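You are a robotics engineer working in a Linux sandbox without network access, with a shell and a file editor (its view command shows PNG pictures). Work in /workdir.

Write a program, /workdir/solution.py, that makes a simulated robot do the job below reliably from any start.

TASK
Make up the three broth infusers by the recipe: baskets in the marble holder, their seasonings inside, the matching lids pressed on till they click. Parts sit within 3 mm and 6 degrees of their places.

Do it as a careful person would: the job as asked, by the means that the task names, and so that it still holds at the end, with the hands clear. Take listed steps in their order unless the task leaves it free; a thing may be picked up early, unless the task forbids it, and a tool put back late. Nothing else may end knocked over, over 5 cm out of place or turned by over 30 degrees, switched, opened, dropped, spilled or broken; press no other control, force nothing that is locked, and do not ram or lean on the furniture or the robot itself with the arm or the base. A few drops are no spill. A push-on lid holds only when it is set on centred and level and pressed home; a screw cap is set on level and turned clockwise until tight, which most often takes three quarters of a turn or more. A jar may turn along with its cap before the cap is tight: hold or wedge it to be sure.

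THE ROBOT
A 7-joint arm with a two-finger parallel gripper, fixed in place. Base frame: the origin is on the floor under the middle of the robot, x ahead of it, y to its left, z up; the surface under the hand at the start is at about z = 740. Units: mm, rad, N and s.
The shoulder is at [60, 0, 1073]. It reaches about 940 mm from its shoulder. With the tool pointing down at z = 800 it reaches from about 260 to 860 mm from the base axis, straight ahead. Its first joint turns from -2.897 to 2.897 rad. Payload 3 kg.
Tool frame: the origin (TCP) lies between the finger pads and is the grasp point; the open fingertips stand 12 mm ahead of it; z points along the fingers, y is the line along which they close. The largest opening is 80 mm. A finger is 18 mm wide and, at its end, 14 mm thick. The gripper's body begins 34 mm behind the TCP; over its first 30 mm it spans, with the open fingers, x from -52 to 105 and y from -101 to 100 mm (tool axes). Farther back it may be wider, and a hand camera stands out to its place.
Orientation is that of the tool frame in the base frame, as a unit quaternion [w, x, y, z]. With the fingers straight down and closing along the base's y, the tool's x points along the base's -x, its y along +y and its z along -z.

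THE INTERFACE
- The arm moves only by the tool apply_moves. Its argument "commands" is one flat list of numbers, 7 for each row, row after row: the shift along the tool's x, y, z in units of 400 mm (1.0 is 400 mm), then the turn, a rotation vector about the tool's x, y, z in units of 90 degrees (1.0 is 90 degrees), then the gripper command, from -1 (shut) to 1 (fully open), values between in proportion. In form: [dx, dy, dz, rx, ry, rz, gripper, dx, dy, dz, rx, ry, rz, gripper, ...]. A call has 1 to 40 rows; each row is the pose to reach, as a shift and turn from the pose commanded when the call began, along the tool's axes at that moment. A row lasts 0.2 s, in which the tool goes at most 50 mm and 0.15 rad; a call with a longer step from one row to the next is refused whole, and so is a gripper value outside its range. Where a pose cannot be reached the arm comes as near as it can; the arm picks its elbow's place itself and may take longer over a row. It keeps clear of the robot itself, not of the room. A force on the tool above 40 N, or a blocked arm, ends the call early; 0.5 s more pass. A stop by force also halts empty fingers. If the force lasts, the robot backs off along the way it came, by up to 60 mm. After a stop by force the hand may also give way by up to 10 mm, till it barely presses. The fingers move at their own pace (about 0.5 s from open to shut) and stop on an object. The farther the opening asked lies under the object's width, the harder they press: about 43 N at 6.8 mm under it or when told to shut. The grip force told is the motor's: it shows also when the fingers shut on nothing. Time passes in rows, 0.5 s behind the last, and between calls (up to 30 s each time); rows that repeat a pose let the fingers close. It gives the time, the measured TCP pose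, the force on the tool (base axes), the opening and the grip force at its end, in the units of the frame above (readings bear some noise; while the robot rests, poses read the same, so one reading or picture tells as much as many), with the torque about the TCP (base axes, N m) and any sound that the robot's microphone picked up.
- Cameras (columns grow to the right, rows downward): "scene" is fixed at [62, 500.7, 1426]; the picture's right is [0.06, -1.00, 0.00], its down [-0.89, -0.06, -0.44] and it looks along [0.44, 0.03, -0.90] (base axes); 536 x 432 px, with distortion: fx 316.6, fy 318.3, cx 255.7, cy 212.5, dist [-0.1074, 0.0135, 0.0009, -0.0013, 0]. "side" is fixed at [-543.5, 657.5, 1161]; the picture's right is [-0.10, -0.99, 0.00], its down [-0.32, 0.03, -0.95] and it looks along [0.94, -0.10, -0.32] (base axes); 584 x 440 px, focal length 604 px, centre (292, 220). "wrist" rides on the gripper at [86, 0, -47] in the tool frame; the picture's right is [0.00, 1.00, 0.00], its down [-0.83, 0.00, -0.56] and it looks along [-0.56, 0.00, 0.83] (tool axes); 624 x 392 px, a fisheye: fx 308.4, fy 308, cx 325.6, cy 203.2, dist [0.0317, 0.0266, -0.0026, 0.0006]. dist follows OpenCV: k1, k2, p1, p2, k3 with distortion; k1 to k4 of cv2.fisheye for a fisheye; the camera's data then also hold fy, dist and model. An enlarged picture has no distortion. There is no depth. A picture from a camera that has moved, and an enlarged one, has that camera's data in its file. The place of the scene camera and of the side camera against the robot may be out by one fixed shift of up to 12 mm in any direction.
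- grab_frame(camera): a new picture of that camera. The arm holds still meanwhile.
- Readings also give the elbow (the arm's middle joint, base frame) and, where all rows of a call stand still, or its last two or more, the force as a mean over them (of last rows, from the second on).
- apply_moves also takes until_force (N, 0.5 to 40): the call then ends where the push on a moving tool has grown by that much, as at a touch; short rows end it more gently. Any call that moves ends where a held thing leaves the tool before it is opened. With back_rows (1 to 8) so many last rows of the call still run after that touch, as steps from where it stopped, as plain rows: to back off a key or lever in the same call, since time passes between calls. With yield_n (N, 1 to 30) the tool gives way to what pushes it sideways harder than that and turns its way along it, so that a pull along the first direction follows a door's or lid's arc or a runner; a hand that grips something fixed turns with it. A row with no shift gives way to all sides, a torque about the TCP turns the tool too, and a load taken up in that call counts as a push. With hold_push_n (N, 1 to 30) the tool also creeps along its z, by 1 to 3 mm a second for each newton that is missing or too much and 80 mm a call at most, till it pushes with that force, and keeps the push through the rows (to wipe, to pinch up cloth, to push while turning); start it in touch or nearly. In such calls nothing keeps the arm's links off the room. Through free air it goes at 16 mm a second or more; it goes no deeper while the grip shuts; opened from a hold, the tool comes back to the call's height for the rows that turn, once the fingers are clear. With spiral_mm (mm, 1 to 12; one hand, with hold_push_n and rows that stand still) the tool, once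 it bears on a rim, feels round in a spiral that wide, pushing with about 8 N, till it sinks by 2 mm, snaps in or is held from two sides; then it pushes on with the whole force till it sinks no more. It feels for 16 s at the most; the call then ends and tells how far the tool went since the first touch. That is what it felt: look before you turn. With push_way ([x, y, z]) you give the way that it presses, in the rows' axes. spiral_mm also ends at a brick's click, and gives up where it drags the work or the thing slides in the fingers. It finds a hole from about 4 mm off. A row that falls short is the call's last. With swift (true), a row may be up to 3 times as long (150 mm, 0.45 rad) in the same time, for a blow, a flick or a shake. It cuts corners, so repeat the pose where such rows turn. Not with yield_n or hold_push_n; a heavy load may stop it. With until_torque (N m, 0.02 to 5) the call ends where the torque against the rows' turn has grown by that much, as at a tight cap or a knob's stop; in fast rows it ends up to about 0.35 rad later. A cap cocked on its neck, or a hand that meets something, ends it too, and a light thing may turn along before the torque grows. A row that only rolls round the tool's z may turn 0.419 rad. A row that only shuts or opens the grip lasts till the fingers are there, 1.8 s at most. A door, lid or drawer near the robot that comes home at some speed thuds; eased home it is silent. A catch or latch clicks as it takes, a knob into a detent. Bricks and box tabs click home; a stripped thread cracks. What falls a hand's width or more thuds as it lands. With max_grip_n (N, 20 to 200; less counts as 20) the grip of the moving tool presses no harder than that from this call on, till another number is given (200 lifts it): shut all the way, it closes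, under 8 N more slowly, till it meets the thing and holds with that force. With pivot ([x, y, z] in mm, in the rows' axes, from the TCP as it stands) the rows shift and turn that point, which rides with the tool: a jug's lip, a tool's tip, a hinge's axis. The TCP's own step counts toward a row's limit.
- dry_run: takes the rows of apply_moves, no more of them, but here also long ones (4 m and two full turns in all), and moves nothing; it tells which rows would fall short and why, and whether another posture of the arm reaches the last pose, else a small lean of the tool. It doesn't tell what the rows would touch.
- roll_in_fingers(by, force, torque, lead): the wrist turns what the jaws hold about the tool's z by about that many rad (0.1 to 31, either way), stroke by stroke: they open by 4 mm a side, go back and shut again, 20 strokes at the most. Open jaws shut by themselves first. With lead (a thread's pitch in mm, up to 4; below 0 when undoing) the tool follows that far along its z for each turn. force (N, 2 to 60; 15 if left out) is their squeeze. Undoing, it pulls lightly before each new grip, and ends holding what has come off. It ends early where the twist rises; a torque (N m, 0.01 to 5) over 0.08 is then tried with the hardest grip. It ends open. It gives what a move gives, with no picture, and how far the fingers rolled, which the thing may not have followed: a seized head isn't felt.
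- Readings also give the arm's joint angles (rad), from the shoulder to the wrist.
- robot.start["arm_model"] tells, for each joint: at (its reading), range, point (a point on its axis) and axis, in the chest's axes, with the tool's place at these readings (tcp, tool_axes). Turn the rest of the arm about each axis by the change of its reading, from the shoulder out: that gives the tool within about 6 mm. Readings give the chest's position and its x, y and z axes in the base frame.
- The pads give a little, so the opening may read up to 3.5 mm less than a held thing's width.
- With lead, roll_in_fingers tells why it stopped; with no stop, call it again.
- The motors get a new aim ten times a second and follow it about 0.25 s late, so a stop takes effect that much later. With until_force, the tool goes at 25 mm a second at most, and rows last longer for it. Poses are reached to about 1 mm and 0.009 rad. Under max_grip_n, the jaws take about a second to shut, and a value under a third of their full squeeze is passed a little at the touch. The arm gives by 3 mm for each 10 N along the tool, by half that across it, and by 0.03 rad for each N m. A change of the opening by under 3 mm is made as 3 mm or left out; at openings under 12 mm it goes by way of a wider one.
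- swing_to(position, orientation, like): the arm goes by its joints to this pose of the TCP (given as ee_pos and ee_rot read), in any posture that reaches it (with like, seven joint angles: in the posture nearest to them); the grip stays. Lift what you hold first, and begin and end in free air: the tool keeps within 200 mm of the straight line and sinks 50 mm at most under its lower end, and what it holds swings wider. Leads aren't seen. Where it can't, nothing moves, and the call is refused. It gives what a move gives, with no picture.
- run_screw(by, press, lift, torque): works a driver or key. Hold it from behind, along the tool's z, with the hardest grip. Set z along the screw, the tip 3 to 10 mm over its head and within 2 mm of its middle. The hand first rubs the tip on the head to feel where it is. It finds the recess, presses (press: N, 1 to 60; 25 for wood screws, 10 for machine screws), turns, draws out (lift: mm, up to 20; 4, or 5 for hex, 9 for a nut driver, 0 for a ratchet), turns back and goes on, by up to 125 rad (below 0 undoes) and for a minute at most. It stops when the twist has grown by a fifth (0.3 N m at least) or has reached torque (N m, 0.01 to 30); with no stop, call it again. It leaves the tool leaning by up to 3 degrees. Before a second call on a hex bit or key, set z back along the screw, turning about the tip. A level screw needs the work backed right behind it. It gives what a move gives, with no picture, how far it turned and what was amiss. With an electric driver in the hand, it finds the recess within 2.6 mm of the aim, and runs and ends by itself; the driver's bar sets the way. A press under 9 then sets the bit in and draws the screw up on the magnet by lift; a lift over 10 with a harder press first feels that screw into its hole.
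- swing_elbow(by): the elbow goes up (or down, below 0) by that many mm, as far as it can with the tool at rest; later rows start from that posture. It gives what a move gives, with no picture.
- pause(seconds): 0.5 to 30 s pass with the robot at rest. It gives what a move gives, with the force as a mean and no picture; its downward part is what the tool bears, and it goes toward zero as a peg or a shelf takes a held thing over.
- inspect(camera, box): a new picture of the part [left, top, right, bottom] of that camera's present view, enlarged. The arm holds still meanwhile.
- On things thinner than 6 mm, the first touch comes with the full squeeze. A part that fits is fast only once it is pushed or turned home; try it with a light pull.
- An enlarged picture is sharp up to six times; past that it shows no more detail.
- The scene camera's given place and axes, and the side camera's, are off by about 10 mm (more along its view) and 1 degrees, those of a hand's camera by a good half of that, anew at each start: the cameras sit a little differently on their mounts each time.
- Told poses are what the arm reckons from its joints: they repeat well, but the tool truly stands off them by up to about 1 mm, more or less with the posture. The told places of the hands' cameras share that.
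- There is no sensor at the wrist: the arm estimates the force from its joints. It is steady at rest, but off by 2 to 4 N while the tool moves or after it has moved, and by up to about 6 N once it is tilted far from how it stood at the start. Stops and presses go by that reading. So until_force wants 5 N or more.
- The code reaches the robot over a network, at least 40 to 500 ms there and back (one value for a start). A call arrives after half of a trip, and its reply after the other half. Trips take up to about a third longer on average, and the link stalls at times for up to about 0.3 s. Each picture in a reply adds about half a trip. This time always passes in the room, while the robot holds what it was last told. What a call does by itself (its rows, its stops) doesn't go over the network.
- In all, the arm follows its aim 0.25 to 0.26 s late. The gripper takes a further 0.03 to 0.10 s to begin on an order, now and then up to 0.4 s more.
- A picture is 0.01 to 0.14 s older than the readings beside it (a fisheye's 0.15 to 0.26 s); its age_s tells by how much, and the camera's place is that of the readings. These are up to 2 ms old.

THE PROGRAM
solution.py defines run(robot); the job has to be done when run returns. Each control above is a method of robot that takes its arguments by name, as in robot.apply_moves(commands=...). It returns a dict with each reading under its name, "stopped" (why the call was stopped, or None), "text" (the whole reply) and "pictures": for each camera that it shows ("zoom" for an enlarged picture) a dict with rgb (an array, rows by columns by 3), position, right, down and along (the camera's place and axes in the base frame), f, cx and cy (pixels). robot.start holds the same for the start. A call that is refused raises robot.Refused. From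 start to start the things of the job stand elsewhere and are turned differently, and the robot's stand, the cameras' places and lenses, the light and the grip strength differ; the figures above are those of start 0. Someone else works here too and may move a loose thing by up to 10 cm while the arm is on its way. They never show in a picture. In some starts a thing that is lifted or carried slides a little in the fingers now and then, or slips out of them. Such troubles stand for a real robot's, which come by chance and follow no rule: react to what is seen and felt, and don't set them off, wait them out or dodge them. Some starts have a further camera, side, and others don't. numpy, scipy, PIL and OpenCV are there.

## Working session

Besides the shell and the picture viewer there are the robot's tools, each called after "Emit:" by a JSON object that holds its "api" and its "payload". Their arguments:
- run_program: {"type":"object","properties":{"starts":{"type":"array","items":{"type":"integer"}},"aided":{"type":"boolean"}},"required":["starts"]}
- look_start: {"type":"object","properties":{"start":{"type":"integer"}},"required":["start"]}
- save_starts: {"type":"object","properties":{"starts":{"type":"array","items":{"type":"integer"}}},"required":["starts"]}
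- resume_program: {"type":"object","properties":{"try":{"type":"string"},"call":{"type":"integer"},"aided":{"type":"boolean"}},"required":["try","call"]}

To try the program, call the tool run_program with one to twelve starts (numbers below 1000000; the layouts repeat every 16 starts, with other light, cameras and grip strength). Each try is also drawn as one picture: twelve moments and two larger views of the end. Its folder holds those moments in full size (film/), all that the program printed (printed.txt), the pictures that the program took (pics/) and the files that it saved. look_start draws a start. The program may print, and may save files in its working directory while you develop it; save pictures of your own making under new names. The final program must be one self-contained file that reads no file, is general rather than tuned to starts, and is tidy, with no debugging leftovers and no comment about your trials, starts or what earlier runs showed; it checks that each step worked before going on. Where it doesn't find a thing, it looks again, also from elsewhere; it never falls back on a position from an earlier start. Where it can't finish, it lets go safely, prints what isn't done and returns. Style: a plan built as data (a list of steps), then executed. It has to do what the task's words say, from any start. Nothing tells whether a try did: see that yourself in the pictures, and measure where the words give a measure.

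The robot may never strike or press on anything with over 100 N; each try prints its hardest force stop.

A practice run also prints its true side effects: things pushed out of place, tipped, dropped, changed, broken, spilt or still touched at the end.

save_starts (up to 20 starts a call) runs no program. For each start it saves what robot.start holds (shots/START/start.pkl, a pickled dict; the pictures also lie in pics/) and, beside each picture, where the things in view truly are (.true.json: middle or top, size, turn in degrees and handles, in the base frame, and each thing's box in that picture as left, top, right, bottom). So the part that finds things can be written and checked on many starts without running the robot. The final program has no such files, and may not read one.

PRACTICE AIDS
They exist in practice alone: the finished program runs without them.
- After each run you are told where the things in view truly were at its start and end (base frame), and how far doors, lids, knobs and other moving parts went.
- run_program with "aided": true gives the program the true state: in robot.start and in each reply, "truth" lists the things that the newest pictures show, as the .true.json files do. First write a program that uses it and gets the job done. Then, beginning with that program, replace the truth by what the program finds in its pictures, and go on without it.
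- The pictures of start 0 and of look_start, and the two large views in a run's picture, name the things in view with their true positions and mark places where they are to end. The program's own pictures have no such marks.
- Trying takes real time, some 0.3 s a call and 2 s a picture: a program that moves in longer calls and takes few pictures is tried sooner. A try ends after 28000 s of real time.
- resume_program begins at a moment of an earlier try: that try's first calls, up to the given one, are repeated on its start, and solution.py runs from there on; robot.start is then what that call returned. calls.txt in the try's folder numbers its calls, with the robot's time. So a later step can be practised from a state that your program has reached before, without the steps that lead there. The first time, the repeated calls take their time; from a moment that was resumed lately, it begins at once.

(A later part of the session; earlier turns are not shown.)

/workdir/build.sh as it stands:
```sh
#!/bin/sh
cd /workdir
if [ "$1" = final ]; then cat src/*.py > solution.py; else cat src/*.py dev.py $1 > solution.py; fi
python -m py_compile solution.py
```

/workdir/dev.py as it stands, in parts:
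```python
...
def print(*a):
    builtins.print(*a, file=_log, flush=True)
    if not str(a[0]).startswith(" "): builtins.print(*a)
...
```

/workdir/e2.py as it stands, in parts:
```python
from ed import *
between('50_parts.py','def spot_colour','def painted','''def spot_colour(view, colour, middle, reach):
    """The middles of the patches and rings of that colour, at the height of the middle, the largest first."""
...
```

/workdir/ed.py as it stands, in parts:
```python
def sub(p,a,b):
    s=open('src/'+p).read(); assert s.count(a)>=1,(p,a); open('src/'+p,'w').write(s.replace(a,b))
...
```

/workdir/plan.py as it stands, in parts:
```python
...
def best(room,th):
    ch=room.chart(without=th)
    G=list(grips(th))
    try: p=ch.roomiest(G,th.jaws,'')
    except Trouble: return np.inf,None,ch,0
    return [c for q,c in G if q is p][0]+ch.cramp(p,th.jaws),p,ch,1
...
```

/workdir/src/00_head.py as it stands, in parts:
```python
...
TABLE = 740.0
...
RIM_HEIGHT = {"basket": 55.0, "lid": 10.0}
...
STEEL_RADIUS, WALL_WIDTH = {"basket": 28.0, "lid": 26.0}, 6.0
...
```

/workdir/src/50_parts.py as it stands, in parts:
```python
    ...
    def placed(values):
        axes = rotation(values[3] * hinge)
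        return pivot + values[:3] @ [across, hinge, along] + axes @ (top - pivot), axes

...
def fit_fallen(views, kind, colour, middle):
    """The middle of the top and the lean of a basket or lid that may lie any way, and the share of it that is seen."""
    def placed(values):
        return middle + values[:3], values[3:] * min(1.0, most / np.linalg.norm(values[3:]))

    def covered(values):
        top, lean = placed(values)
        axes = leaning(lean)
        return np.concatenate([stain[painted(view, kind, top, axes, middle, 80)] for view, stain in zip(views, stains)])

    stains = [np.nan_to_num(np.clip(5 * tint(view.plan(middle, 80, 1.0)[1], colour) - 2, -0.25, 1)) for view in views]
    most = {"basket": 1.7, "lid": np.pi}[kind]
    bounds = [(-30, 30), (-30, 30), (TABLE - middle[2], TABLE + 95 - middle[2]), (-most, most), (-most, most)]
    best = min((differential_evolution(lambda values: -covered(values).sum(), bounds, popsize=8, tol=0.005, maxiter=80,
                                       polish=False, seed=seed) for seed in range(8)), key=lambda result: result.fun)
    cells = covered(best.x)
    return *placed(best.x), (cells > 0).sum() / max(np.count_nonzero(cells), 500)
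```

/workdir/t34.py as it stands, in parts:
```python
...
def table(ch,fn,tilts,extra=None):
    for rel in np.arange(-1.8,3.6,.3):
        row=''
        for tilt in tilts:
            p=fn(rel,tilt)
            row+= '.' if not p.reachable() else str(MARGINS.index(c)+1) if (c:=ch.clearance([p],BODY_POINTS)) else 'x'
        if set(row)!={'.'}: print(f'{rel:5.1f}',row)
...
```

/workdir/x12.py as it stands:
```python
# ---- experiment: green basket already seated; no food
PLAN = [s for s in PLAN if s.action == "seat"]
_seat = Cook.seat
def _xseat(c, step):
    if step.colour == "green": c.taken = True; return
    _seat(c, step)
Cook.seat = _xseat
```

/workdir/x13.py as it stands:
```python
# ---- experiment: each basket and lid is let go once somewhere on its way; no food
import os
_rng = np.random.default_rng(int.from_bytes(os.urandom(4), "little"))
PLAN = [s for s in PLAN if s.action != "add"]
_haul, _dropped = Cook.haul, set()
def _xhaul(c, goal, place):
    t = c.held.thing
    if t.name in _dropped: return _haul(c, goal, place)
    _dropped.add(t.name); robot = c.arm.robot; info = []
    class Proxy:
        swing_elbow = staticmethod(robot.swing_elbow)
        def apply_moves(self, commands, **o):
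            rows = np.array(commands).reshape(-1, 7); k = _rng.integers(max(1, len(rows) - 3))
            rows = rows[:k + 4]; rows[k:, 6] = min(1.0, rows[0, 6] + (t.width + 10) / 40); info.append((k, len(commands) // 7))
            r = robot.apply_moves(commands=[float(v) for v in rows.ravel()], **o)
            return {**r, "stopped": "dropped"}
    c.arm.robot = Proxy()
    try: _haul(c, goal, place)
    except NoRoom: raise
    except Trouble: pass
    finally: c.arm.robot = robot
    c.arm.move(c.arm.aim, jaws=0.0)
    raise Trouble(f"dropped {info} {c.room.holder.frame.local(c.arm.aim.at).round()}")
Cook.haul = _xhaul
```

```bash
cd /workdir && python - <<'E'
from ed import *
sub('50_parts.py','''    cells = covered(best.x)
    return *placed(best.x), (cells > 0).sum() / max(np.count_nonzero(cells), 500)''','''    (top, lean), cells = placed(best.x), covered(best.x)
    slant = np.linalg.norm(lean)
    lowest = top[2] - RIM_HEIGHT[kind] * max(np.cos(slant), 0.0) - STEEL_RADIUS[kind] * np.sin(slant)
    return top, lean, (lowest > TABLE - 12) * (cells > 0).sum() / max(np.count_nonzero(cells), 500)''')
sub('50_parts.py','''    """The middle of the top and the lean of a basket or lid that may lie any way, and the share of it that is seen."""''','''    """The middle of the top and the lean of a basket or lid that may lie any way, and the share of it that is seen.
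    That is nil if it would reach into the table."""''')
E
python - <<'E'
import re,glob,numpy as np
# how low did earlier true fits reach?
for f in sorted(glob.glob('/workdir/runs/*/log.txt')):
    step=''
    for l in open(f):
        if '==' in l: step=l.split()[3]
        m=re.search(r'fallen \[(.*?)\] \[(.*?)\] (\S+)',l)
        if m and float(m[3])>0.8:
            top,lean=(np.array(g.split(),float) for g in m.groups()[:2]); s=np.linalg.norm(lean)
            low=top[2]-{'basket':55,'lid':10}[step]*max(np.cos(s),0)-{'basket':28,'lid':26}[step]*np.sin(s)
            print(f"{f.split('/')[3][:3]}{step[0]} s{s:.1f} {low-740:.0f}",end='; ')
E
./build.sh x12.py
```

```text
058b s1.6 1; 058b s0.7 -1; 058b s0.8 10; 058b s0.7 -1; 058b s1.6 -0; 058b s0.5 9; 058b s0.5 10; 058l s0.9 -3; 058l s1.0 29; 058l s0.0 66; 059l s0.0 65; 059l s0.0 65; 059l s0.0 29; 059b s1.6 -0; 059b s0.5 9; 059b s1.6 1; 059l s0.9 -2; 059l s0.9 -2; 059l s0.9 -2; 059l s0.1 57; 059b s0.2 13; 060b s0.0 29; 064l s1.6 3; 064l s1.6 3; 064l s1.6 3; 064l s3.0 16; 064l s3.1 20; 064l s3.0 16; 064l s3.1 19; 064l s3.1 18; 064l s3.0 15; 064l s3.1 19; 076b s1.2 -36; 076b s1.2 -37; 076b s1.2 -35; 076b s1.1 -36; 076b s1.2 -33; 
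```

Emit:
{"api": "resume_program", "payload": {"try": "073_start309", "call": 50}}

```text
start 309: the program ran to its end; ended at 385 s after 128 calls; force stops 0; side effects: none; picture: runs/077_start309/film.png
truly, at the start (base frame, mm): yellow infuser basket middle [561.0, 446.0, 767.0], turned -43.0 degrees; bouillon cube middle [186.0, 835.0, 759.0], turned -59.0 degrees; ginger chunk middle [192.0, 750.0, 760.0], turned -46.0 degrees; lime chunk middle [198.0, 666.0, 761.0], turned -33.0 degrees; spring onion chunk middle [68.0, 699.0, 760.0], turned -20.0 degrees; red infuser basket middle [651.0, 503.0, 767.0], turned -19.0 degrees; bouillon cube middle [231.0, 796.0, 759.0], turned -57.0 degrees; small peeled clove middle [108.0, 744.0, 760.0], turned -44.0 degrees; lemongrass chunk middle [159.0, 620.0, 759.0], turned -31.0 degrees; red cherry pepper middle [238.0, 711.0, 760.0], turned -18.0 degrees; green infuser basket middle [454.0, 385.0, 767.0], turned -16.0 degrees; bouillon cube middle [277.0, 756.0, 759.0], turned -55.0 degrees; carrot chunk middle [153.0, 705.0, 759.0], turned -42.0 degrees; mushroom cap middle [114.0, 660.0, 760.0], turned -29.0 degrees; small shallot middle [147.0, 789.0, 760.0], turned -66.0 degrees; yellow infuser lid middle [775.0, 513.0, 755.0], turned -64.0 degrees
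truly, at the end (base frame, mm): yellow infuser basket middle [370.0, 656.0, 777.0], turned -43.0 degrees; bouillon cube middle [186.0, 835.0, 759.0], turned -59.0 degrees; ginger chunk middle [192.0, 750.0, 760.0], turned -46.0 degrees; lime chunk middle [198.0, 666.0, 761.0], turned -33.0 degrees; spring onion chunk middle [68.0, 699.0, 760.0], turned -20.0 degrees; red infuser basket middle [436.0, 591.0, 777.0], turned 3.0 degrees; bouillon cube middle [231.0, 796.0, 759.0], turned -57.0 degrees; small peeled clove middle [108.0, 744.0, 760.0], turned -44.0 degrees; lemongrass chunk middle [159.0, 620.0, 759.0], turned -31.0 degrees; red cherry pepper middle [238.0, 711.0, 760.0], turned -18.0 degrees; green infuser basket middle [500.0, 527.0, 777.0], turned -17.0 degrees; bouillon cube middle [277.0, 756.0, 759.0], turned -55.0 degrees; carrot chunk middle [153.0, 705.0, 759.0], turned -42.0 degrees; mushroom cap middle [114.0, 660.0, 760.0], turned -29.0 degrees; small shallot middle [147.0, 789.0, 760.0], turned -66.0 degrees; yellow infuser lid middle [775.0, 513.0, 755.0], turned -64.0 degrees
```

```bash
cd /workdir
sed -n '/== seat the basket of the red/,/== seat the basket of the yellow/p' runs/077_start309/log.txt | grep -v look | cut -c1-200 | head -70
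```

```text
  == seat the basket of the red infuser cpu 23
  41 t201 9 {} j80 [ 485.8  302.7 1023.9] err [-1.6  0.2 -0.8] y2.64 l0.55 o79.8 g0 [-2. -0. -1.] [ 0.6 -0.2  0.   2.5 -0.7  0.4 -2. ]
   notice + | - | = yellowbasket@561,447,795/0.0 | x
  43 t205 9 {} j80 [586.9 304.3 900.3] err [-0.5 -0.6  0.6] y2.22 l0.55 o79.8 g0 [-1. -0. -2.] [ 0.6  0.4 -0.   2.1 -1.   0.5 -1.3]
  45 t208 7 {} j80 [467.9 374.7 900.2] err [0.6 0.6 0.5] y1.99 l0.55 o79.8 g0 [-1. -2. -1.] [ 0.8  0.3  0.1  2.3 -1.   0.7 -1.1]
  47 t210 9 {} j80 [483.4 255.4 900. ] err [0.6 0.1 0.3] y1.68 l0.55 o79.8 g0 [-1.  1. -2.] [ 0.7  0.2  0.   2.4 -0.8  0.8 -0.9]
   fallen [560.7 285.  751.8] [1.14 0.07] 0.0
  49 t218 10 {} j80 [ 640.9  480.5 1024. ] err [ 0.3 -0.8 -0.7] y1.53 l0.55 o79.8 g0 [-2. -0. -3.] [ 0.8  0.8  0.1  1.  -0.6  1.5 -1.3]
   notice + | - | = yellowbasket@562,446,795/0.0 | x
  51 t221 8 {} j80 [612.4 334.  900.1] err [-0.7  0.2  0.4] y1.68 l0.55 o79.8 g0 [-1. -1. -1.] [ 0.7  0.5 -0.   1.8 -0.7  0.9 -1.1]
  53 t224 7 {} j80 [493.7 403.6 899.2] err [ 0.7  0.5 -0.5] y1.47 l0.55 o79.8 g0 [-2. -1. -1.] [ 0.8  0.4  0.1  1.9 -0.7  1.  -0.9]
  55 t227 7 {} j80 [492.1 263.9 899.7] err [-0.9 -0.6  0. ] y1.67 l0.55 o79.8 g0 [-3. -1. -1.] [ 0.7  0.2  0.   2.3 -0.8  0.8 -0.9]
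   fallen [548.  278.2 754. ] [-0.73 -0.81] 0.0
  57 t235 15 {} j80 [611.6 572.3 899.9] err [1.8 0.  0.2] y2.46 l0.55 o79.8 g0 [-2. -1. -1.] [ 0.7  0.8  0.2  1.4 -0.8  0.6 -1.8]
  59 t237 7 {} j80 [489.1 641.8 899.7] err [-0.6  0.   0. ] y2.28 l0.55 o79.8 g0 [-2. -1. -1.] [ 0.9  0.8  0.2  1.5 -0.9  0.7 -1.6]
  61 t240 7 {} j80 [490.  503.3 900. ] err [0.3 0.1 0.3] y2.40 l0.55 o79.8 g0 [-2.  0. -0.] [ 0.8  0.5  0.1  2.  -1.   0.5 -1.5]
   fallen [587.  585.6 769.2] [-0.97  1.26] 0.99
  63 t249 17 {} j72 [576.4 549.4 887.8] err [ 0.3  0.2 -0.6] y0.43 l0.20 o71.8 g0 [-3. -1.  0.] [ 0.8  0.8  0.1  1.5 -0.2  0.8 -0.3]
  64 t252 8 {} j72 [600.9 562.6 885.1] err [-0.6 -0.2  0.2] y-0.15 l0.10 o71.8 g0 [-2. -2.  0.] [ 0.8  0.9  0.   1.2 -0.   0.9  0.2]
  65 t257 21 {'until_force': 8.0, 'max_grip_n': 40.0} j72 [602.1 562.2 794.3] err [ 0.6 -0.6 -0.6] y-0.14 l0.10 o71.8 g0 [-0.  0. -0.] [ 0.8  1.1  0.   1.1 -0.1  0.8  0.2]
  66 t258 1 {} j0 [602.1 562.2 794.5] err [0.  0.  0.2] y-0.15 l0.10 o54.0 g43 [-0.  0. -0.] [ 0.8  1.1  0.   1.1 -0.1  0.8  0.2]
  67 t260 4 {} j0 [601.4 562.8 839.6] err [-0.1  0.  -0.3] y-0.15 l0.10 o54.0 g43 [-2. -1. -2.] [ 0.8  1.   0.   1.2 -0.1  0.9  0.2]
  68 t266 22 {} j0 [358.3 429.4 839.2] err [-0.2  0.7 -0.3] y-0.96 l0.10 o54.0 g42 [-1.  1. -2.] [ 1.2  0.3 -0.2  2.4 -0.   0.4  1. ]
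  69 t269 11 {'until_force': 8.0} j0 [358.5 429.  795.4] err [-0.   0.3  0.9] y-0.97 l0.10 o54.0 g43 [-2.  1.  1.] [ 1.2  0.4 -0.2  2.3 -0.   0.3  1. ]
  70 t270 2 {} j67 [358.5 429.  794.2] err [ 0.   0.  -1.2] y-0.97 l0.10 o67.0 g0 [-2.  1.  0.] [ 1.2  0.4 -0.2  2.3 -0.   0.3  1. ]
  71 t271 3 {} j67 [358.4 429.1 839.6] err [-0.1  0.1  0.4] y-0.97 l0.11 o67.0 g0 [-0.  0. -2.] [ 1.2  0.3 -0.2  2.4 -0.1  0.4  1.1]
  72 t273 4 {} j76 [361.  429.1 837.3] err [-0.2 -0.1  0. ] y-0.96 l0.01 o76.0 g0 [-1. -0.  0.] [ 1.1  0.3 -0.1  2.3  0.1  0.5  0.9]
   notice + | - redbasket@361,429,795/0.0 | = | x
  74 t276 8 {} j80 [ 410.4  428.6 1024.7] err [ 0.9 -0.5  0.1] y-0.89 l0.55 o80.0 g0 [ 0.  1. -1.] [ 0.8  0.3 -0.1  1.8  0.4  1.5  0.6]
   notice + | - | = yellowbasket@561,446,795/0.0 | x
  76 t280 10 {} j80 [657.9 279.  899. ] err [-0.1 -0.6 -0.6] y-0.96 l0.55 o80.0 g0 [0. 0. 0.] [ 0.5  0.8 -0.2  1.4  0.6  1.5  0.6]
  78 t282 7 {} j80 [538.5 349.6 900.6] err [0.4 0.7 1. ] y-1.15 l0.55 o80.0 g0 [ 1. -1.  0.] [ 0.7  0.5 -0.2  1.8  0.6  1.2  0.7]
  80 t285 7 {} j80 [537.8 210.1 898.9] err [-0.3 -0.2 -0.7] y-0.94 l0.55 o80.0 g0 [0. 1. 1.] [ 0.6  0.4 -0.3  2.   0.5  1.2  0.5]
   fallen [548.  290.7 752.2] [-0.71  1.05] 0.0
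  82 t291 9 {} j80 [480.6 429.2 899.9] err [0.  0.1 0.3] y-1.32 l0.55 o80.0 g0 [1. 1. 1.] [ 0.8  0.5 -0.1  1.8  0.6  1.1  0.8]
  84 t294 7 {} j80 [360.8 498.4 899.8] err [0.2 0.  0.2] y-1.55 l0.55 o80.0 g0 [2. 0. 0.] [ 0.9  0.4 -0.   2.   0.7  1.   0.9]
  86 t296 7 {} j80 [360.3 359.8 899.2] err [-0.3 -0.  -0.4] y-1.40 l0.55 o80.0 g0 [1. 1. 1.] [ 0.8  0.2 -0.1  2.4  0.7  0.9  0.8]
   fallen [358.9 457.8 768.9] [-0.    1.59] 0.97
  88 t304 18 {} j76 [359.2 433.7 869.9] err [-0.   0.2  0.3] y0.15 l0.50 o76.0 g0 [-0. -2. -1.] [ 1.   0.5 -0.   1.9 -0.2  1.2  0. ]
  89 t306 8 {} j76 [358.9 454.2 861.2] err [ 0.   0.2 -0.1] y0.58 l0.69 o76.0 g0 [ 0. -2.  0.] [ 1.1  0.6  0.   1.7 -0.3  1.5 -0.3]
  90 t311 20 {'until_force': 8.0, 'max_grip_n': 40.0} j76 [359.1 453.7 771.4] err [ 0.2 -0.3  0.1] y0.58 l0.70 o76.0 g0 [-0. -0. -1.] [ 1.1  0.8  0.   1.7 -0.3  1.3 -0.3]
  91 t313 1 {} j0 [359.2 453.7 771.4] err [0.1 0.  0. ] y0.59 l0.70 o56.6 g44 [-1.  0. -1.] [ 1.1  0.8  0.   1.7 -0.3  1.3 -0.3]
  92 t314 4 {} j0 [359.2 453.8 816.6] err [ 0.3 -0.2  0.3] y0.58 l0.70 o56.6 g44 [-2. -0. -3.] [ 1.1  0.7  0.   1.7 -0.3  1.4 -0.3]
  93 t319 20 {} j0 [358.4 429.  840.7] err [-0.1  0.3 -0.7] y1.65 l0.69 o56.6 g43 [ 0.  1. -0.] [ 0.2  0.5  0.6  2.2  0.5  0.8 -2.3]
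  94 t322 11 {'until_force': 8.0} j0 [357.8 428.6 796.8] err [-0.7 -0.1  0.4] y1.66 l0.70 o56.6 g44 [1. 1. 2.] [ 0.2  0.6  0.6  2.2  0.5  0.7 -2.3]
  95 t324 2 {} j71 [358.  428.6 797. ] err [0.2 0.  0.2] y1.66 l0.70 o70.7 g0 [2. 0. 1.] [ 0.2  0.6  0.6  2.2  0.5  0.7 -2.3]
  96 t325 3 {} j71 [358.1 428.5 841.7] err [ 0.1 -0.1 -0.3] y1.66 l0.70 o70.7 g0 [1. 1. 0.] [ 0.2  0.5  0.6  2.2  0.5  0.8 -2.3]
  97 elbow t326 [-0.1  0.  -0.1] [ 263.   85. 1314.] [ 247.  104. 1320.] [ 0.3  0.5  0.5  2.2  0.6  0.9 -2.3] None
  98 t330 16 {} j80 [340.3 466.5 894.2] err [ 0.1 -0.1 -0.4] y1.07 l0.55 o79.8 g0 [-1. -2. -1.] [ 1.1  0.4  0.1  2.  -0.5  1.2 -0.6]
   notice + redbasket@359,429,795/0.0 | - redbasket@365,425,795/0.0 | = | x
  100 t333 7 {} j76 [358.8 429.7 838.1] err [0.1 0.6 0.9] y1.14 l0.01 o75.7 g0 [-1.  0.  0.] [ 0.8  0.3  0.2  2.3 -0.1  0.5 -1.1]
  101 t336 12 {'until_force': 8.0, 'max_grip_n': 40.0} j76 [358.4 428.8 792. ] err [-0.3 -0.3 -0.2] y1.13 l0.00 o75.7 g0 [-0.  0.  0.] [ 0.8  0.5  0.1  2.3 -0.1  0.4 -1. ]
  102 t338 1 {} j0 [358.4 428.8 792. ] err [0. 0. 0.] y1.13 l0.00 o57.0 g43 [-0.  0.  0.] [ 0.8  0.5  0.1  2.3 -0.1  0.4 -1. ]
  103 t340 4 {} j0 [359.1 429.1 837.3] err [ 0.4 -0.   0. ] y1.14 l0.00 o57.0 g43 [-1. -0. -2.] [ 0.8  0.3  0.2  2.3 -0.1  0.5 -1.1]
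  104 t343 11 {} j0 [435.8 591.3 837.5] err [-0.5 -0.1 -0.8] y1.09 l0.01 o57.0 g43 [-1. -1. -1.] [ 0.9  0.8  0.1  1.6 -0.1  0.8 -1. ]
   held [0.1 0.5 0.1] [-1.5 -0.9 -0. ] 0.8
  106 t345 4 {} j0 [436.5 591.3 828.3] err [0.2 0.5 0. ] y1.09 l0.01 o57.0 g43 [-1. -0.  0.] [ 0.9  0.8  0.1  1.6 -0.1  0.8 -1. ]
  107 t347 10 {'until_force': 8.0} j0 [436.3 590.9 801.8] err [-0.   0.1  2.5] y1.10 l0.01 o57.0 g43 [-3. -3.  6.] [ 0.9  0.8  0.1  1.6 -0.1  0.8 -1. ]
   sink dz [-0.   0.1 -0.5]
  108 t349 2 {} j71 [436.3 590.8 801.8] err [ 0.  -0.1  0. ] y1.10 l0.01 o71.0 g0 [-2. -1.  1.] [ 0.9  0.8  0.1  1.6 -0.1  0.8 -1. ]
  109 t350 3 {} j71 [436.6 590.3 844.2] err [ 0.3 -0.5 -2.6] y1.09 l0.01 o71.0 g0 [-1. -1. -1.] [ 0.9  0.7  0.1  1.6 -0.1  0.8 -1. ]
  110 t353 6 {} j80 [403.9 647.8 881.5] err [-0.2  0.9  0.5] y1.01 l0.35 o80.0 g0 [-1. -2. -0.] [ 1.1  1.   0.   1.1 -0.3  1.3 -0.8]
   check basket [0.2 0.  1.2] 0.97
  == seat the basket of the yellow infuser cpu 48
```

View /workdir/runs/077_start309/film.png

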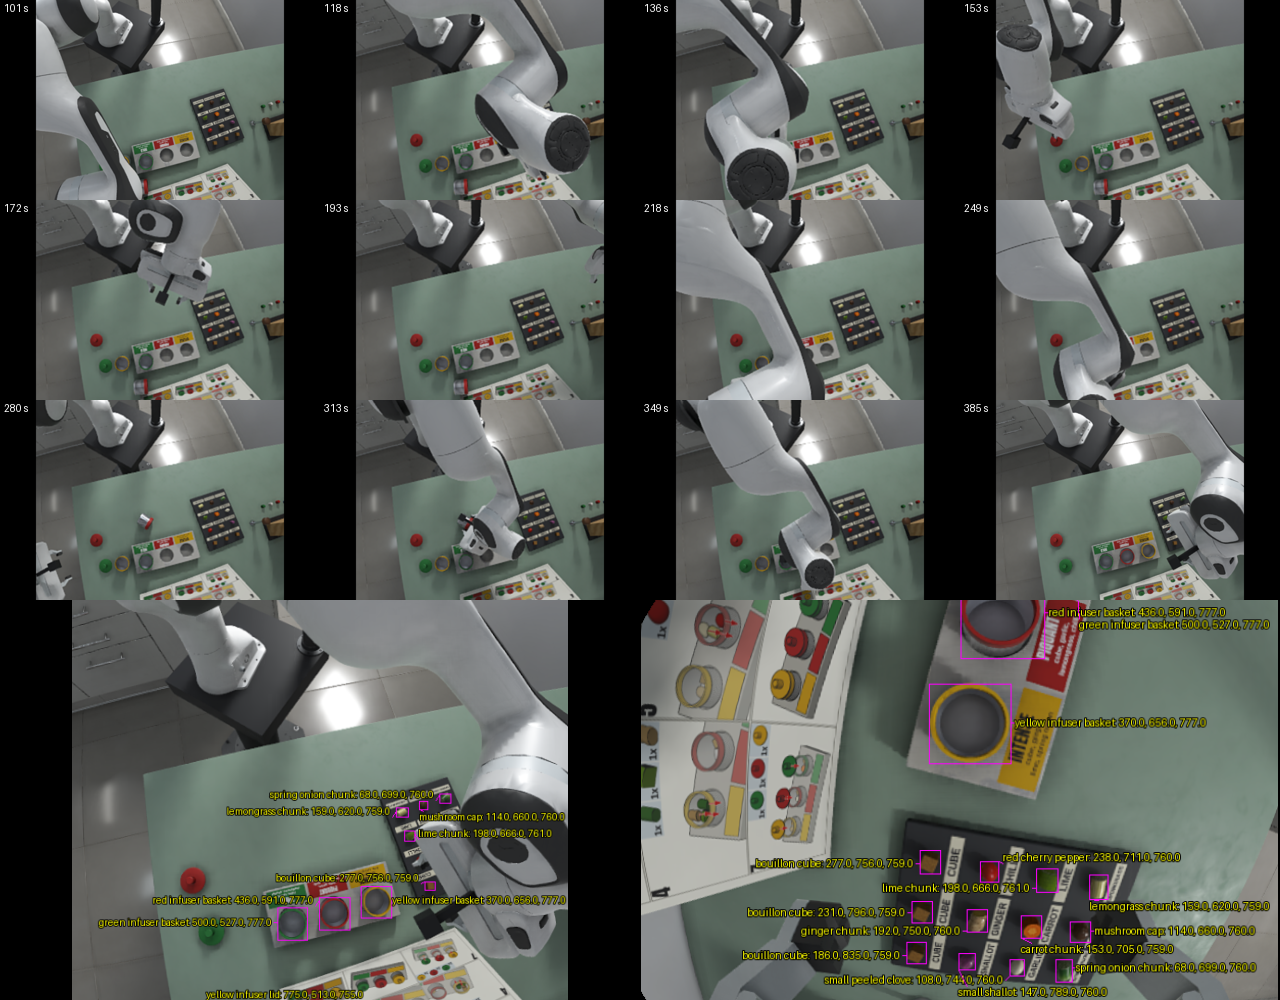

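```bash
cd /workdir && cp -r src src_077 && ./build.sh x13.py
```

```text
(no output)
```

Emit:
{"api": "run_program", "payload": {"starts": [0,1,2,3,5,6,9,13]}}

```text
start 0: the program ran to its end; ended at 420 s after 243 calls; force stops 0; side effects: none; picture: runs/078_start0/film.png
truly, at the start (base frame, mm): yellow infuser basket middle [595.0, 444.0, 767.0], turned -42.0 degrees; bouillon cube middle [227.0, 835.0, 759.0], turned -78.0 degrees; ginger chunk middle [205.0, 753.0, 760.0], turned -65.0 degrees; lime chunk middle [184.0, 671.0, 761.0], turned -52.0 degrees; spring onion chunk middle [72.0, 744.0, 760.0], turned -39.0 degrees; red infuser basket middle [674.0, 530.0, 767.0], turned -40.0 degrees; bouillon cube middle [257.0, 784.0, 759.0], turned -76.0 degrees; small peeled clove middle [123.0, 774.0, 760.0], turned -63.0 degrees; lemongrass chunk middle [132.0, 641.0, 759.0], turned -50.0 degrees; red cherry pepper middle [236.0, 701.0, 760.0], turned -37.0 degrees; green infuser basket middle [412.0, 410.0, 767.0], turned -74.0 degrees; bouillon cube middle [288.0, 732.0, 759.0], turned -74.0 degrees; carrot chunk middle [154.0, 723.0, 759.0], turned -61.0 degrees; mushroom cap middle [102.0, 692.0, 760.0], turned -48.0 degrees; small shallot middle [175.0, 805.0, 760.0], turned -85.0 degrees; yellow infuser lid middle [761.0, 466.0, 755.0], turned -21.0 degrees
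truly, at the end (base frame, mm): yellow infuser basket middle [371.0, 657.0, 777.0], turned 28.0 degrees; bouillon cube middle [227.0, 835.0, 759.0], turned -78.0 degrees; ginger chunk middle [205.0, 753.0, 760.0], turned -65.0 degrees; lime chunk middle [184.0, 671.0, 761.0], turned -52.0 degrees; spring onion chunk middle [72.0, 744.0, 760.0], turned -39.0 degrees; red infuser basket middle [436.0, 592.0, 777.0], turned -17.0 degrees; bouillon cube middle [257.0, 784.0, 759.0], turned -76.0 degrees; small peeled clove middle [123.0, 774.0, 760.0], turned -63.0 degrees; lemongrass chunk middle [132.0, 641.0, 759.0], turned -50.0 degrees; red cherry pepper middle [236.0, 701.0, 760.0], turned -37.0 degrees; green infuser basket middle [500.0, 527.0, 777.0], turned -74.0 degrees; bouillon cube middle [288.0, 732.0, 759.0], turned -74.0 degrees; carrot chunk middle [154.0, 723.0, 759.0], turned -61.0 degrees; mushroom cap middle [102.0, 692.0, 760.0], turned -48.0 degrees; small shallot middle [175.0, 805.0, 760.0], turned -85.0 degrees; yellow infuser lid middle [371.0, 657.0, 813.0], turned -19.0 degrees
Could not seat the basket of the green infuser: dropped [(np.int64(0), 9)] [ 99. -48.  68.].
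Could not seat the basket of the red infuser: dropped [(np.int64(7), 18)] [ 8. 56. 66.].
Could not seat the basket of the red infuser: stopped in row 4: the held thing left the tool; the commanded pose is now the measured one.
Could not seat the basket of the yellow infuser: dropped [(np.int64(9), 22)] [-34. -71.  68.].
Could not press the lid of the green infuser: dropped [(np.int64(2), 8)] [111. -68.  98.].
Could not press the lid of the red infuser: dropped [(np.int64(6), 15)] [ 61. -91.  88.].
Could not press the lid of the yellow infuser: dropped [(np.int64(0), 17)] [227. 126.  59.].

start 1: the program ran to its end; ended at 583 s after 297 calls; force stops 0; side effects: none; picture: runs/078_start1/film.png
truly, at the start (base frame, mm): yellow infuser basket middle [722.0, -82.0, 767.0], turned -88.0 degrees; bouillon cube middle [769.0, 485.0, 759.0], turned -104.0 degrees; ginger chunk middle [713.0, 422.0, 760.0], turned -91.0 degrees; lime chunk middle [657.0, 358.0, 761.0], turned -78.0 degrees; spring onion chunk middle [589.0, 474.0, 760.0], turned -65.0 degrees; red infuser basket middle [896.0, -90.0, 767.0], turned -75.0 degrees; bouillon cube middle [772.0, 425.0, 759.0], turned -102.0 degrees; small peeled clove middle [649.0, 478.0, 760.0], turned -89.0 degrees; lemongrass chunk middle [597.0, 354.0, 759.0], turned -76.0 degrees; red cherry pepper middle [716.0, 362.0, 760.0], turned -63.0 degrees; green infuser basket middle [545.0, -81.0, 767.0], turned -114.0 degrees; bouillon cube middle [776.0, 365.0, 759.0], turned -100.0 degrees; carrot chunk middle [653.0, 418.0, 759.0], turned -87.0 degrees; mushroom cap middle [593.0, 414.0, 760.0], turned -74.0 degrees; small shallot middle [709.0, 481.0, 760.0], turned -111.0 degrees; yellow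 infuser lid middle [838.0, -185.0, 755.0], turned -111.0 degrees
truly, at the end (base frame, mm): yellow infuser basket middle [726.0, 202.0, 777.0], turned -86.0 degrees; bouillon cube middle [769.0, 485.0, 759.0], turned -104.0 degrees; ginger chunk middle [713.0, 422.0, 760.0], turned -91.0 degrees; lime chunk middle [657.0, 358.0, 761.0], turned -78.0 degrees; spring onion chunk middle [589.0, 474.0, 760.0], turned -65.0 degrees; red infuser basket middle [727.0, 110.0, 777.0], turned -107.0 degrees; bouillon cube middle [772.0, 425.0, 759.0], turned -102.0 degrees; small peeled clove middle [649.0, 478.0, 760.0], turned -89.0 degrees; lemongrass chunk middle [597.0, 354.0, 759.0], turned -76.0 degrees; red cherry pepper middle [716.0, 362.0, 760.0], turned -63.0 degrees; green infuser basket middle [727.0, 18.0, 777.0], turned -114.0 degrees; bouillon cube middle [776.0, 365.0, 759.0], turned -100.0 degrees; carrot chunk middle [653.0, 418.0, 759.0], turned -87.0 degrees; mushroom cap middle [593.0, 414.0, 760.0], turned -74.0 degrees; small shallot middle [709.0, 481.0, 760.0], turned -111.0 degrees; yellow infuser lid middle [726.0, 202.0, 813.0], turned -114.0 degrees
Could not seat the basket of the green infuser: dropped [(np.int64(8), 12)] [92.  0. 68.].
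Could not seat the basket of the red infuser: dropped [(np.int64(2), 17)] [112.  89.  67.].
Could not seat the basket of the red infuser: stopped in row 4: the held thing left the tool; the commanded pose is now the measured one.
Could not seat the basket of the yellow infuser: dropped [(np.int64(9), 22)] [-29. -87.  66.].
Could not press the lid of the green infuser: dropped [(np.int64(10), 15)] [ 59. -61.  96.].
Could not press the lid of the red infuser: dropped [(np.int64(4), 17)] [147. -78.  73.].
Could not press the lid of the yellow infuser: dropped [(np.int64(1), 22)] [172.  93.  56.].

start 2: the program ran to its end; ended at 467 s after 259 calls; force stops 0; side effects: none; picture: runs/078_start2/film.png
truly, at the start (base frame, mm): yellow infuser basket middle [723.0, -107.0, 767.0], turned -96.0 degrees; bouillon cube middle [765.0, 444.0, 759.0], turned -120.0 degrees; ginger chunk middle [694.0, 398.0, 760.0], turned -107.0 degrees; lime chunk middle [623.0, 351.0, 761.0], turned -94.0 degrees; spring onion chunk middle [589.0, 481.0, 760.0], turned -81.0 degrees; red infuser basket middle [917.0, -81.0, 767.0], turned -112.0 degrees; bouillon cube middle [752.0, 385.0, 759.0], turned -118.0 degrees; small peeled clove middle [647.0, 468.0, 760.0], turned -105.0 degrees; lemongrass chunk middle [564.0, 364.0, 759.0], turned -92.0 degrees; red cherry pepper middle [681.0, 339.0, 760.0], turned -79.0 degrees; green infuser basket middle [528.0, -55.0, 767.0], turned -95.0 degrees; bouillon cube middle [740.0, 326.0, 759.0], turned -116.0 degrees; carrot chunk middle [635.0, 410.0, 759.0], turned -103.0 degrees; mushroom cap middle [576.0, 422.0, 760.0], turned -90.0 degrees; small shallot middle [706.0, 456.0, 760.0], turned -127.0 degrees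; yellow infuser lid middle [888.0, -169.0, 755.0], turned -87.0 degrees
truly, at the end (base frame, mm): yellow infuser basket middle [727.0, 202.0, 777.0], turned -101.0 degrees; bouillon cube middle [765.0, 444.0, 759.0], turned -120.0 degrees; ginger chunk middle [694.0, 398.0, 760.0], turned -107.0 degrees; lime chunk middle [623.0, 351.0, 761.0], turned -94.0 degrees; spring onion chunk middle [589.0, 481.0, 760.0], turned -81.0 degrees; red infuser basket middle [726.0, 110.0, 777.0], turned 81.0 degrees; bouillon cube middle [752.0, 385.0, 759.0], turned -118.0 degrees; small peeled clove middle [647.0, 468.0, 760.0], turned -105.0 degrees; lemongrass chunk middle [564.0, 364.0, 759.0], turned -92.0 degrees; red cherry pepper middle [681.0, 339.0, 760.0], turned -79.0 degrees; green infuser basket middle [727.0, 18.0, 777.0], turned -94.0 degrees; bouillon cube middle [740.0, 326.0, 759.0], turned -116.0 degrees; carrot chunk middle [635.0, 410.0, 759.0], turned -103.0 degrees; mushroom cap middle [576.0, 422.0, 760.0], turned -90.0 degrees; small shallot middle [706.0, 456.0, 760.0], turned -127.0 degrees; yellow infuser lid middle [727.0, 202.0, 813.0], turned -86.0 degrees
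Could not seat the basket of the green infuser: dropped [(np.int64(3), 12)] [107. -44.  68.].
Could not seat the basket of the red infuser: dropped [(np.int64(15), 19)] [-52.  19.  87.].
Could not seat the basket of the yellow infuser: dropped [(np.int64(5), 23)] [ 63. -99.  67.].
Could not press the lid of the green infuser: dropped [(np.int64(9), 15)] [ 56. -60.  97.].
Could not press the lid of the red infuser: dropped [(np.int64(11), 15)] [  1. -70.  96.].
Could not press the lid of the yellow infuser: dropped [(np.int64(10), 19)] [ 42.  70. 100.].

start 3: the program ran to its end; ended at 273 s after 131 calls; force stops 0; side effects: none; picture: runs/078_start3/film.png
truly, at the start (base frame, mm): yellow infuser basket middle [578.0, 454.0, 767.0], turned -47.0 degrees; bouillon cube middle [221.0, 836.0, 759.0], turned -69.0 degrees; ginger chunk middle [212.0, 752.0, 760.0], turned -56.0 degrees; lime chunk middle [203.0, 667.0, 761.0], turned -43.0 degrees; spring onion chunk middle [81.0, 723.0, 760.0], turned -30.0 degrees; red infuser basket middle [654.0, 502.0, 767.0], turned -58.0 degrees; bouillon cube middle [259.0, 789.0, 759.0], turned -67.0 degrees; small peeled clove middle [128.0, 761.0, 760.0], turned -54.0 degrees; lemongrass chunk middle [156.0, 630.0, 759.0], turned -41.0 degrees; red cherry pepper middle [249.0, 704.0, 760.0], turned -28.0 degrees; green infuser basket middle [410.0, 317.0, 767.0], turned -21.0 degrees; bouillon cube middle [296.0, 742.0, 759.0], turned -65.0 degrees; carrot chunk middle [165.0, 714.0, 759.0], turned -52.0 degrees; mushroom cap middle [118.0, 676.0, 760.0], turned -39.0 degrees; small shallot middle [174.0, 798.0, 760.0], turned -76.0 degrees; yellow infuser lid middle [756.0, 463.0, 755.0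], turned -26.0 degrees
truly, at the end (base frame, mm): yellow infuser basket middle [578.0, 454.0, 767.0], turned -47.0 degrees; bouillon cube middle [221.0, 836.0, 759.0], turned -69.0 degrees; ginger chunk middle [212.0, 752.0, 760.0], turned -56.0 degrees; lime chunk middle [203.0, 667.0, 761.0], turned -43.0 degrees; spring onion chunk middle [81.0, 723.0, 760.0], turned -30.0 degrees; red infuser basket middle [829.0, 682.0, 769.0], turned -132.0 degrees; bouillon cube middle [259.0, 789.0, 759.0], turned -67.0 degrees; small peeled clove middle [128.0, 761.0, 760.0], turned -54.0 degrees; lemongrass chunk middle [156.0, 630.0, 759.0], turned -41.0 degrees; red cherry pepper middle [249.0, 704.0, 760.0], turned -28.0 degrees; green infuser basket middle [501.0, 526.0, 777.0], turned -29.0 degrees; bouillon cube middle [296.0, 742.0, 759.0], turned -65.0 degrees; carrot chunk middle [165.0, 714.0, 759.0], turned -52.0 degrees; mushroom cap middle [118.0, 676.0, 760.0], turned -39.0 degrees; small shallot middle [174.0, 798.0, 760.0], turned -76.0 degrees; yellow infuser lid middle [756.0, 463.0, 755.0], turned -26.0 degrees
Could not seat the basket of the green infuser: dropped [(np.int64(4), 13)] [108. -43.  68.].
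Could not seat the basket of the red infuser: dropped [(np.int64(5), 20)] [ 77.  59. 107.].
Could not seat the basket of the red infuser: no room to grip the fallen basket.
Could not seat the basket of the red infuser: no room to grip the fallen basket.
Could not seat the basket of the red infuser: no room to grip the fallen basket.
Could not seat the basket of the red infuser: no room to grip the fallen basket.
Not done: seat the basket of the red infuser.
Not done: seat the basket of the yellow infuser.
Not done: press the lid of the green infuser.
Not done: press the lid of the red infuser.
Not done: press the lid of the yellow infuser.

start 5: the program ran to its end; ended at 595 s after 290 calls; force stops 0; side effects: none; picture: runs/078_start5/film.png
truly, at the start (base frame, mm): yellow infuser basket middle [561.0, 446.0, 767.0], turned -43.0 degrees; bouillon cube middle [186.0, 835.0, 759.0], turned -59.0 degrees; ginger chunk middle [192.0, 750.0, 760.0], turned -46.0 degrees; lime chunk middle [198.0, 666.0, 761.0], turned -33.0 degrees; spring onion chunk middle [68.0, 699.0, 760.0], turned -20.0 degrees; red infuser basket middle [651.0, 503.0, 767.0], turned -19.0 degrees; bouillon cube middle [231.0, 796.0, 759.0], turned -57.0 degrees; small peeled clove middle [108.0, 744.0, 760.0], turned -44.0 degrees; lemongrass chunk middle [159.0, 620.0, 759.0], turned -31.0 degrees; red cherry pepper middle [238.0, 711.0, 760.0], turned -18.0 degrees; green infuser basket middle [454.0, 385.0, 767.0], turned -16.0 degrees; bouillon cube middle [277.0, 756.0, 759.0], turned -55.0 degrees; carrot chunk middle [153.0, 705.0, 759.0], turned -42.0 degrees; mushroom cap middle [114.0, 660.0, 760.0], turned -29.0 degrees; small shallot middle [147.0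, 789.0, 760.0], turned -66.0 degrees; yellow infuser lid middle [775.0, 513.0, 755.0], turned -64.0 degrees
truly, at the end (base frame, mm): yellow infuser basket middle [371.0, 656.0, 777.0], turned 24.0 degrees; bouillon cube middle [186.0, 835.0, 759.0], turned -59.0 degrees; ginger chunk middle [192.0, 750.0, 760.0], turned -46.0 degrees; lime chunk middle [198.0, 666.0, 761.0], turned -33.0 degrees; spring onion chunk middle [68.0, 699.0, 760.0], turned -20.0 degrees; red infuser basket middle [436.0, 591.0, 777.0], turned -19.0 degrees; bouillon cube middle [231.0, 796.0, 759.0], turned -57.0 degrees; small peeled clove middle [108.0, 744.0, 760.0], turned -44.0 degrees; lemongrass chunk middle [159.0, 620.0, 759.0], turned -31.0 degrees; red cherry pepper middle [238.0, 711.0, 760.0], turned -18.0 degrees; green infuser basket middle [501.0, 526.0, 777.0], turned -6.0 degrees; bouillon cube middle [277.0, 756.0, 759.0], turned -55.0 degrees; carrot chunk middle [153.0, 705.0, 759.0], turned -42.0 degrees; mushroom cap middle [114.0, 660.0, 760.0], turned -29.0 degrees; small shallot middle [147.0, 789.0, 760.0], turned -66.0 degrees; yellow infuser lid middle [371.0, 656.0, 813.0], turned 26.0 degrees
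Could not seat the basket of the green infuser: dropped [(np.int64(7), 12)] [93.  1. 69.].
Could not seat the basket of the red infuser: dropped [(np.int64(0), 18)] [139.  77.  67.].
Could not seat the basket of the yellow infuser: dropped [(np.int64(12), 22)] [-75. -34.  69.].
Could not press the lid of the green infuser: dropped [(np.int64(12), 17)] [ 42. -49.  98.].
Could not press the lid of the red infuser: dropped [(np.int64(8), 18)] [ 21. -66.  86.].
Could not press the lid of the yellow infuser: dropped [(np.int64(15), 20)] [ 33.  32. 100.].

start 6: the program ran to its end; ended at 548 s after 297 calls; force stops 0; side effects: none; picture: runs/078_start6/film.png
truly, at the start (base frame, mm): yellow infuser basket middle [581.0, 429.0, 767.0], turned -56.0 degrees; bouillon cube middle [222.0, 834.0, 759.0], turned -64.0 degrees; ginger chunk middle [221.0, 749.0, 760.0], turned -51.0 degrees; lime chunk middle [220.0, 664.0, 761.0], turned -38.0 degrees; spring onion chunk middle [93.0, 709.0, 760.0], turned -25.0 degrees; red infuser basket middle [660.0, 528.0, 767.0], turned -35.0 degrees; bouillon cube middle [264.0, 791.0, 759.0], turned -62.0 degrees; small peeled clove middle [136.0, 751.0, 760.0], turned -49.0 degrees; lemongrass chunk middle [176.0, 623.0, 759.0], turned -36.0 degrees; red cherry pepper middle [263.0, 706.0, 760.0], turned -23.0 degrees; green infuser basket middle [383.0, 414.0, 767.0], turned -50.0 degrees; bouillon cube middle [306.0, 748.0, 759.0], turned -60.0 degrees; carrot chunk middle [178.0, 707.0, 759.0], turned -47.0 degrees; mushroom cap middle [135.0, 666.0, 760.0], turned -34.0 degrees; small shallot middle [179.0, 792.0, 760.0], turned -71.0 degrees; yellow infuser lid middle [768.0, 494.0, 755.0],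 turned -35.0 degrees
truly, at the end (base frame, mm): yellow infuser basket middle [371.0, 656.0, 777.0], turned -88.0 degrees; bouillon cube middle [222.0, 834.0, 759.0], turned -64.0 degrees; ginger chunk middle [221.0, 749.0, 760.0], turned -51.0 degrees; lime chunk middle [220.0, 664.0, 761.0], turned -38.0 degrees; spring onion chunk middle [93.0, 709.0, 760.0], turned -25.0 degrees; red infuser basket middle [436.0, 591.0, 777.0], turned 154.0 degrees; bouillon cube middle [264.0, 791.0, 759.0], turned -62.0 degrees; small peeled clove middle [136.0, 751.0, 760.0], turned -49.0 degrees; lemongrass chunk middle [176.0, 623.0, 759.0], turned -36.0 degrees; red cherry pepper middle [263.0, 706.0, 760.0], turned -23.0 degrees; green infuser basket middle [501.0, 525.0, 777.0], turned -52.0 degrees; bouillon cube middle [306.0, 748.0, 759.0], turned -60.0 degrees; carrot chunk middle [178.0, 707.0, 759.0], turned -47.0 degrees; mushroom cap middle [135.0, 666.0, 760.0], turned -34.0 degrees; small shallot middle [179.0, 792.0, 760.0], turned -71.0 degrees; yellow infuser lid middle [371.0, 656.0, 813.0], turned -45.0 degrees
Could not seat the basket of the green infuser: dropped [(np.int64(1), 10)] [ 92. -47.  68.].
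Could not seat the basket of the red infuser: dropped [(np.int64(6), 17)] [ 36.  34. 108.].
Could not seat the basket of the yellow infuser: dropped [(np.int64(19), 23)] [-92.   1.  67.].
Could not press the lid of the green infuser: dropped [(np.int64(10), 14)] [ 74. -68.  97.].
Could not press the lid of the red infuser: dropped [(np.int64(7), 14)] [ 18. -67.  99.].
Could not press the lid of the yellow infuser: dropped [(np.int64(4), 20)] [199. 114. 100.].

start 9: the program ran to its end; ended at 613 s after 317 calls; force stops 0; side effects: none; picture: runs/078_start9/film.png
truly, at the start (base frame, mm): yellow infuser basket middle [580.0, 448.0, 767.0], turned -51.0 degrees; bouillon cube middle [204.0, 835.0, 759.0], turned -64.0 degrees; ginger chunk middle [203.0, 750.0, 760.0], turned -51.0 degrees; lime chunk middle [202.0, 665.0, 761.0], turned -38.0 degrees; spring onion chunk middle [75.0, 709.0, 760.0], turned -25.0 degrees; red infuser basket middle [623.0, 592.0, 767.0], turned -17.0 degrees; bouillon cube middle [246.0, 792.0, 759.0], turned -62.0 degrees; small peeled clove middle [118.0, 751.0, 760.0], turned -49.0 degrees; lemongrass chunk middle [159.0, 623.0, 759.0], turned -36.0 degrees; red cherry pepper middle [245.0, 707.0, 760.0], turned -23.0 degrees; green infuser basket middle [447.0, 313.0, 767.0], turned -10.0 degrees; bouillon cube middle [288.0, 749.0, 759.0], turned -60.0 degrees; carrot chunk middle [160.0, 708.0, 759.0], turned -47.0 degrees; mushroom cap middle [117.0, 666.0, 760.0], turned -34.0 degrees; small shallot middle [161.0, 793.0, 760.0], turned -71.0 degrees; yellow infuser lid middle [714.0, 466.0, 755.0], turned -74.0 degrees
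truly, at the end (base frame, mm): 
Could not seat the basket of the green infuser: dropped [(np.int64(2), 12)] [129. -62.  68.].
Could not seat the basket of the red infuser: dropped [(np.int64(7), 16)] [  0.  -0. 107.].
Could not seat the basket of the red infuser: stopped in row 4: the held thing left the tool; the commanded pose is now the measured one.
Could not seat the basket of the yellow infuser: dropped [(np.int64(13), 22)] [-83. -17.  68.].
Could not press the lid of the green infuser: dropped [(np.int64(8), 13)] [115.  87.  98.].
Could not press the lid of the red infuser: dropped [(np.int64(12), 16)] [-17. -67.  97.].
Could not press the lid of the yellow infuser: dropped [(np.int64(11), 20)] [-0. 26. 98.].
Could not press the lid of the yellow infuser: no room to grip the fallen lid.
Could not press the lid of the yellow infuser: no room to grip the fallen lid.
Could not press the lid of the yellow infuser: no room to grip the fallen lid.
Could not press the lid of the yellow infuser: no room to grip the fallen lid.
Not done: press the lid of the yellow infuser.

start 13: the program ran to its end; ended at 655 s after 306 calls; force stops 1, the hardest at 40 N; side effects: none; picture: runs/078_start13/film.png
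truly, at the start (base frame, mm): yellow infuser basket middle [568.0, 440.0, 767.0], turned -42.0 degrees; bouillon cube middle [226.0, 854.0, 759.0], turned -78.0 degrees; ginger chunk middle [205.0, 772.0, 760.0], turned -65.0 degrees; lime chunk middle [183.0, 690.0, 761.0], turned -52.0 degrees; spring onion chunk middle [71.0, 763.0, 760.0], turned -39.0 degrees; red infuser basket middle [637.0, 488.0, 767.0], turned -52.0 degrees; bouillon cube middle [256.0, 802.0, 759.0], turned -76.0 degrees; small peeled clove middle [123.0, 793.0, 760.0], turned -63.0 degrees; lemongrass chunk middle [131.0, 659.0, 759.0], turned -50.0 degrees; red cherry pepper middle [235.0, 720.0, 760.0], turned -37.0 degrees; green infuser basket middle [527.0, 373.0, 767.0], turned -44.0 degrees; bouillon cube middle [287.0, 750.0, 759.0], turned -74.0 degrees; carrot chunk middle [153.0, 741.0, 759.0], turned -61.0 degrees; mushroom cap middle [101.0, 711.0, 760.0], turned -48.0 degrees; small shallot middle [174.0, 823.0, 760.0], turned -85.0 degrees; yellow infuser lid middle [741.0, 555.0, 755.0], turned -65.0 degrees
truly, at the end (base frame, mm): yellow infuser basket middle [370.0, 657.0, 777.0], turned 20.0 degrees; bouillon cube middle [226.0, 854.0, 759.0], turned -78.0 degrees; ginger chunk middle [205.0, 772.0, 760.0], turned -65.0 degrees; lime chunk middle [183.0, 690.0, 761.0], turned -52.0 degrees; spring onion chunk middle [71.0, 763.0, 760.0], turned -39.0 degrees; red infuser basket middle [436.0, 592.0, 777.0], turned 53.0 degrees; bouillon cube middle [256.0, 802.0, 759.0], turned -76.0 degrees; small peeled clove middle [123.0, 793.0, 760.0], turned -63.0 degrees; lemongrass chunk middle [131.0, 659.0, 759.0], turned -50.0 degrees; red cherry pepper middle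 [235.0, 720.0, 760.0], turned -37.0 degrees; green infuser basket middle [501.0, 527.0, 777.0], turned -35.0 degrees; bouillon cube middle [287.0, 750.0, 759.0], turned -74.0 degrees; carrot chunk middle [153.0, 741.0, 759.0], turned -61.0 degrees; mushroom cap middle [101.0, 711.0, 760.0], turned -48.0 degrees; small shallot middle [174.0, 823.0, 760.0], turned -85.0 degrees; yellow infuser lid middle [370.0, 657.0, 813.0], turned -35.0 degrees
Could not seat the basket of the green infuser: dropped [(np.int64(1), 13)] [135. -81.  67.].
Could not seat the basket of the green infuser: stopped in row 11: the held thing left the tool; the commanded pose is now the measured one.
Could not seat the basket of the red infuser: dropped [(np.int64(4), 18)] [57. 73. 66.].
Could not seat the basket of the yellow infuser: dropped [(np.int64(12), 22)] [-75. -33.  69.].
Could not press the lid of the green infuser: dropped [(np.int64(0), 14)] [229. -18.  60.].
Could not press the lid of the red infuser: dropped [(np.int64(9), 14)] [ 17. -70.  98.].
Could not press the lid of the red infuser: stopped in row 20: the force on the tool changed by as much as was asked; the commanded pose now lies on the row's line, as far along as the tool got.
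Could not press the lid of the yellow infuser: dropped [(np.int64(14), 22)] [265. 170. 120.].
```

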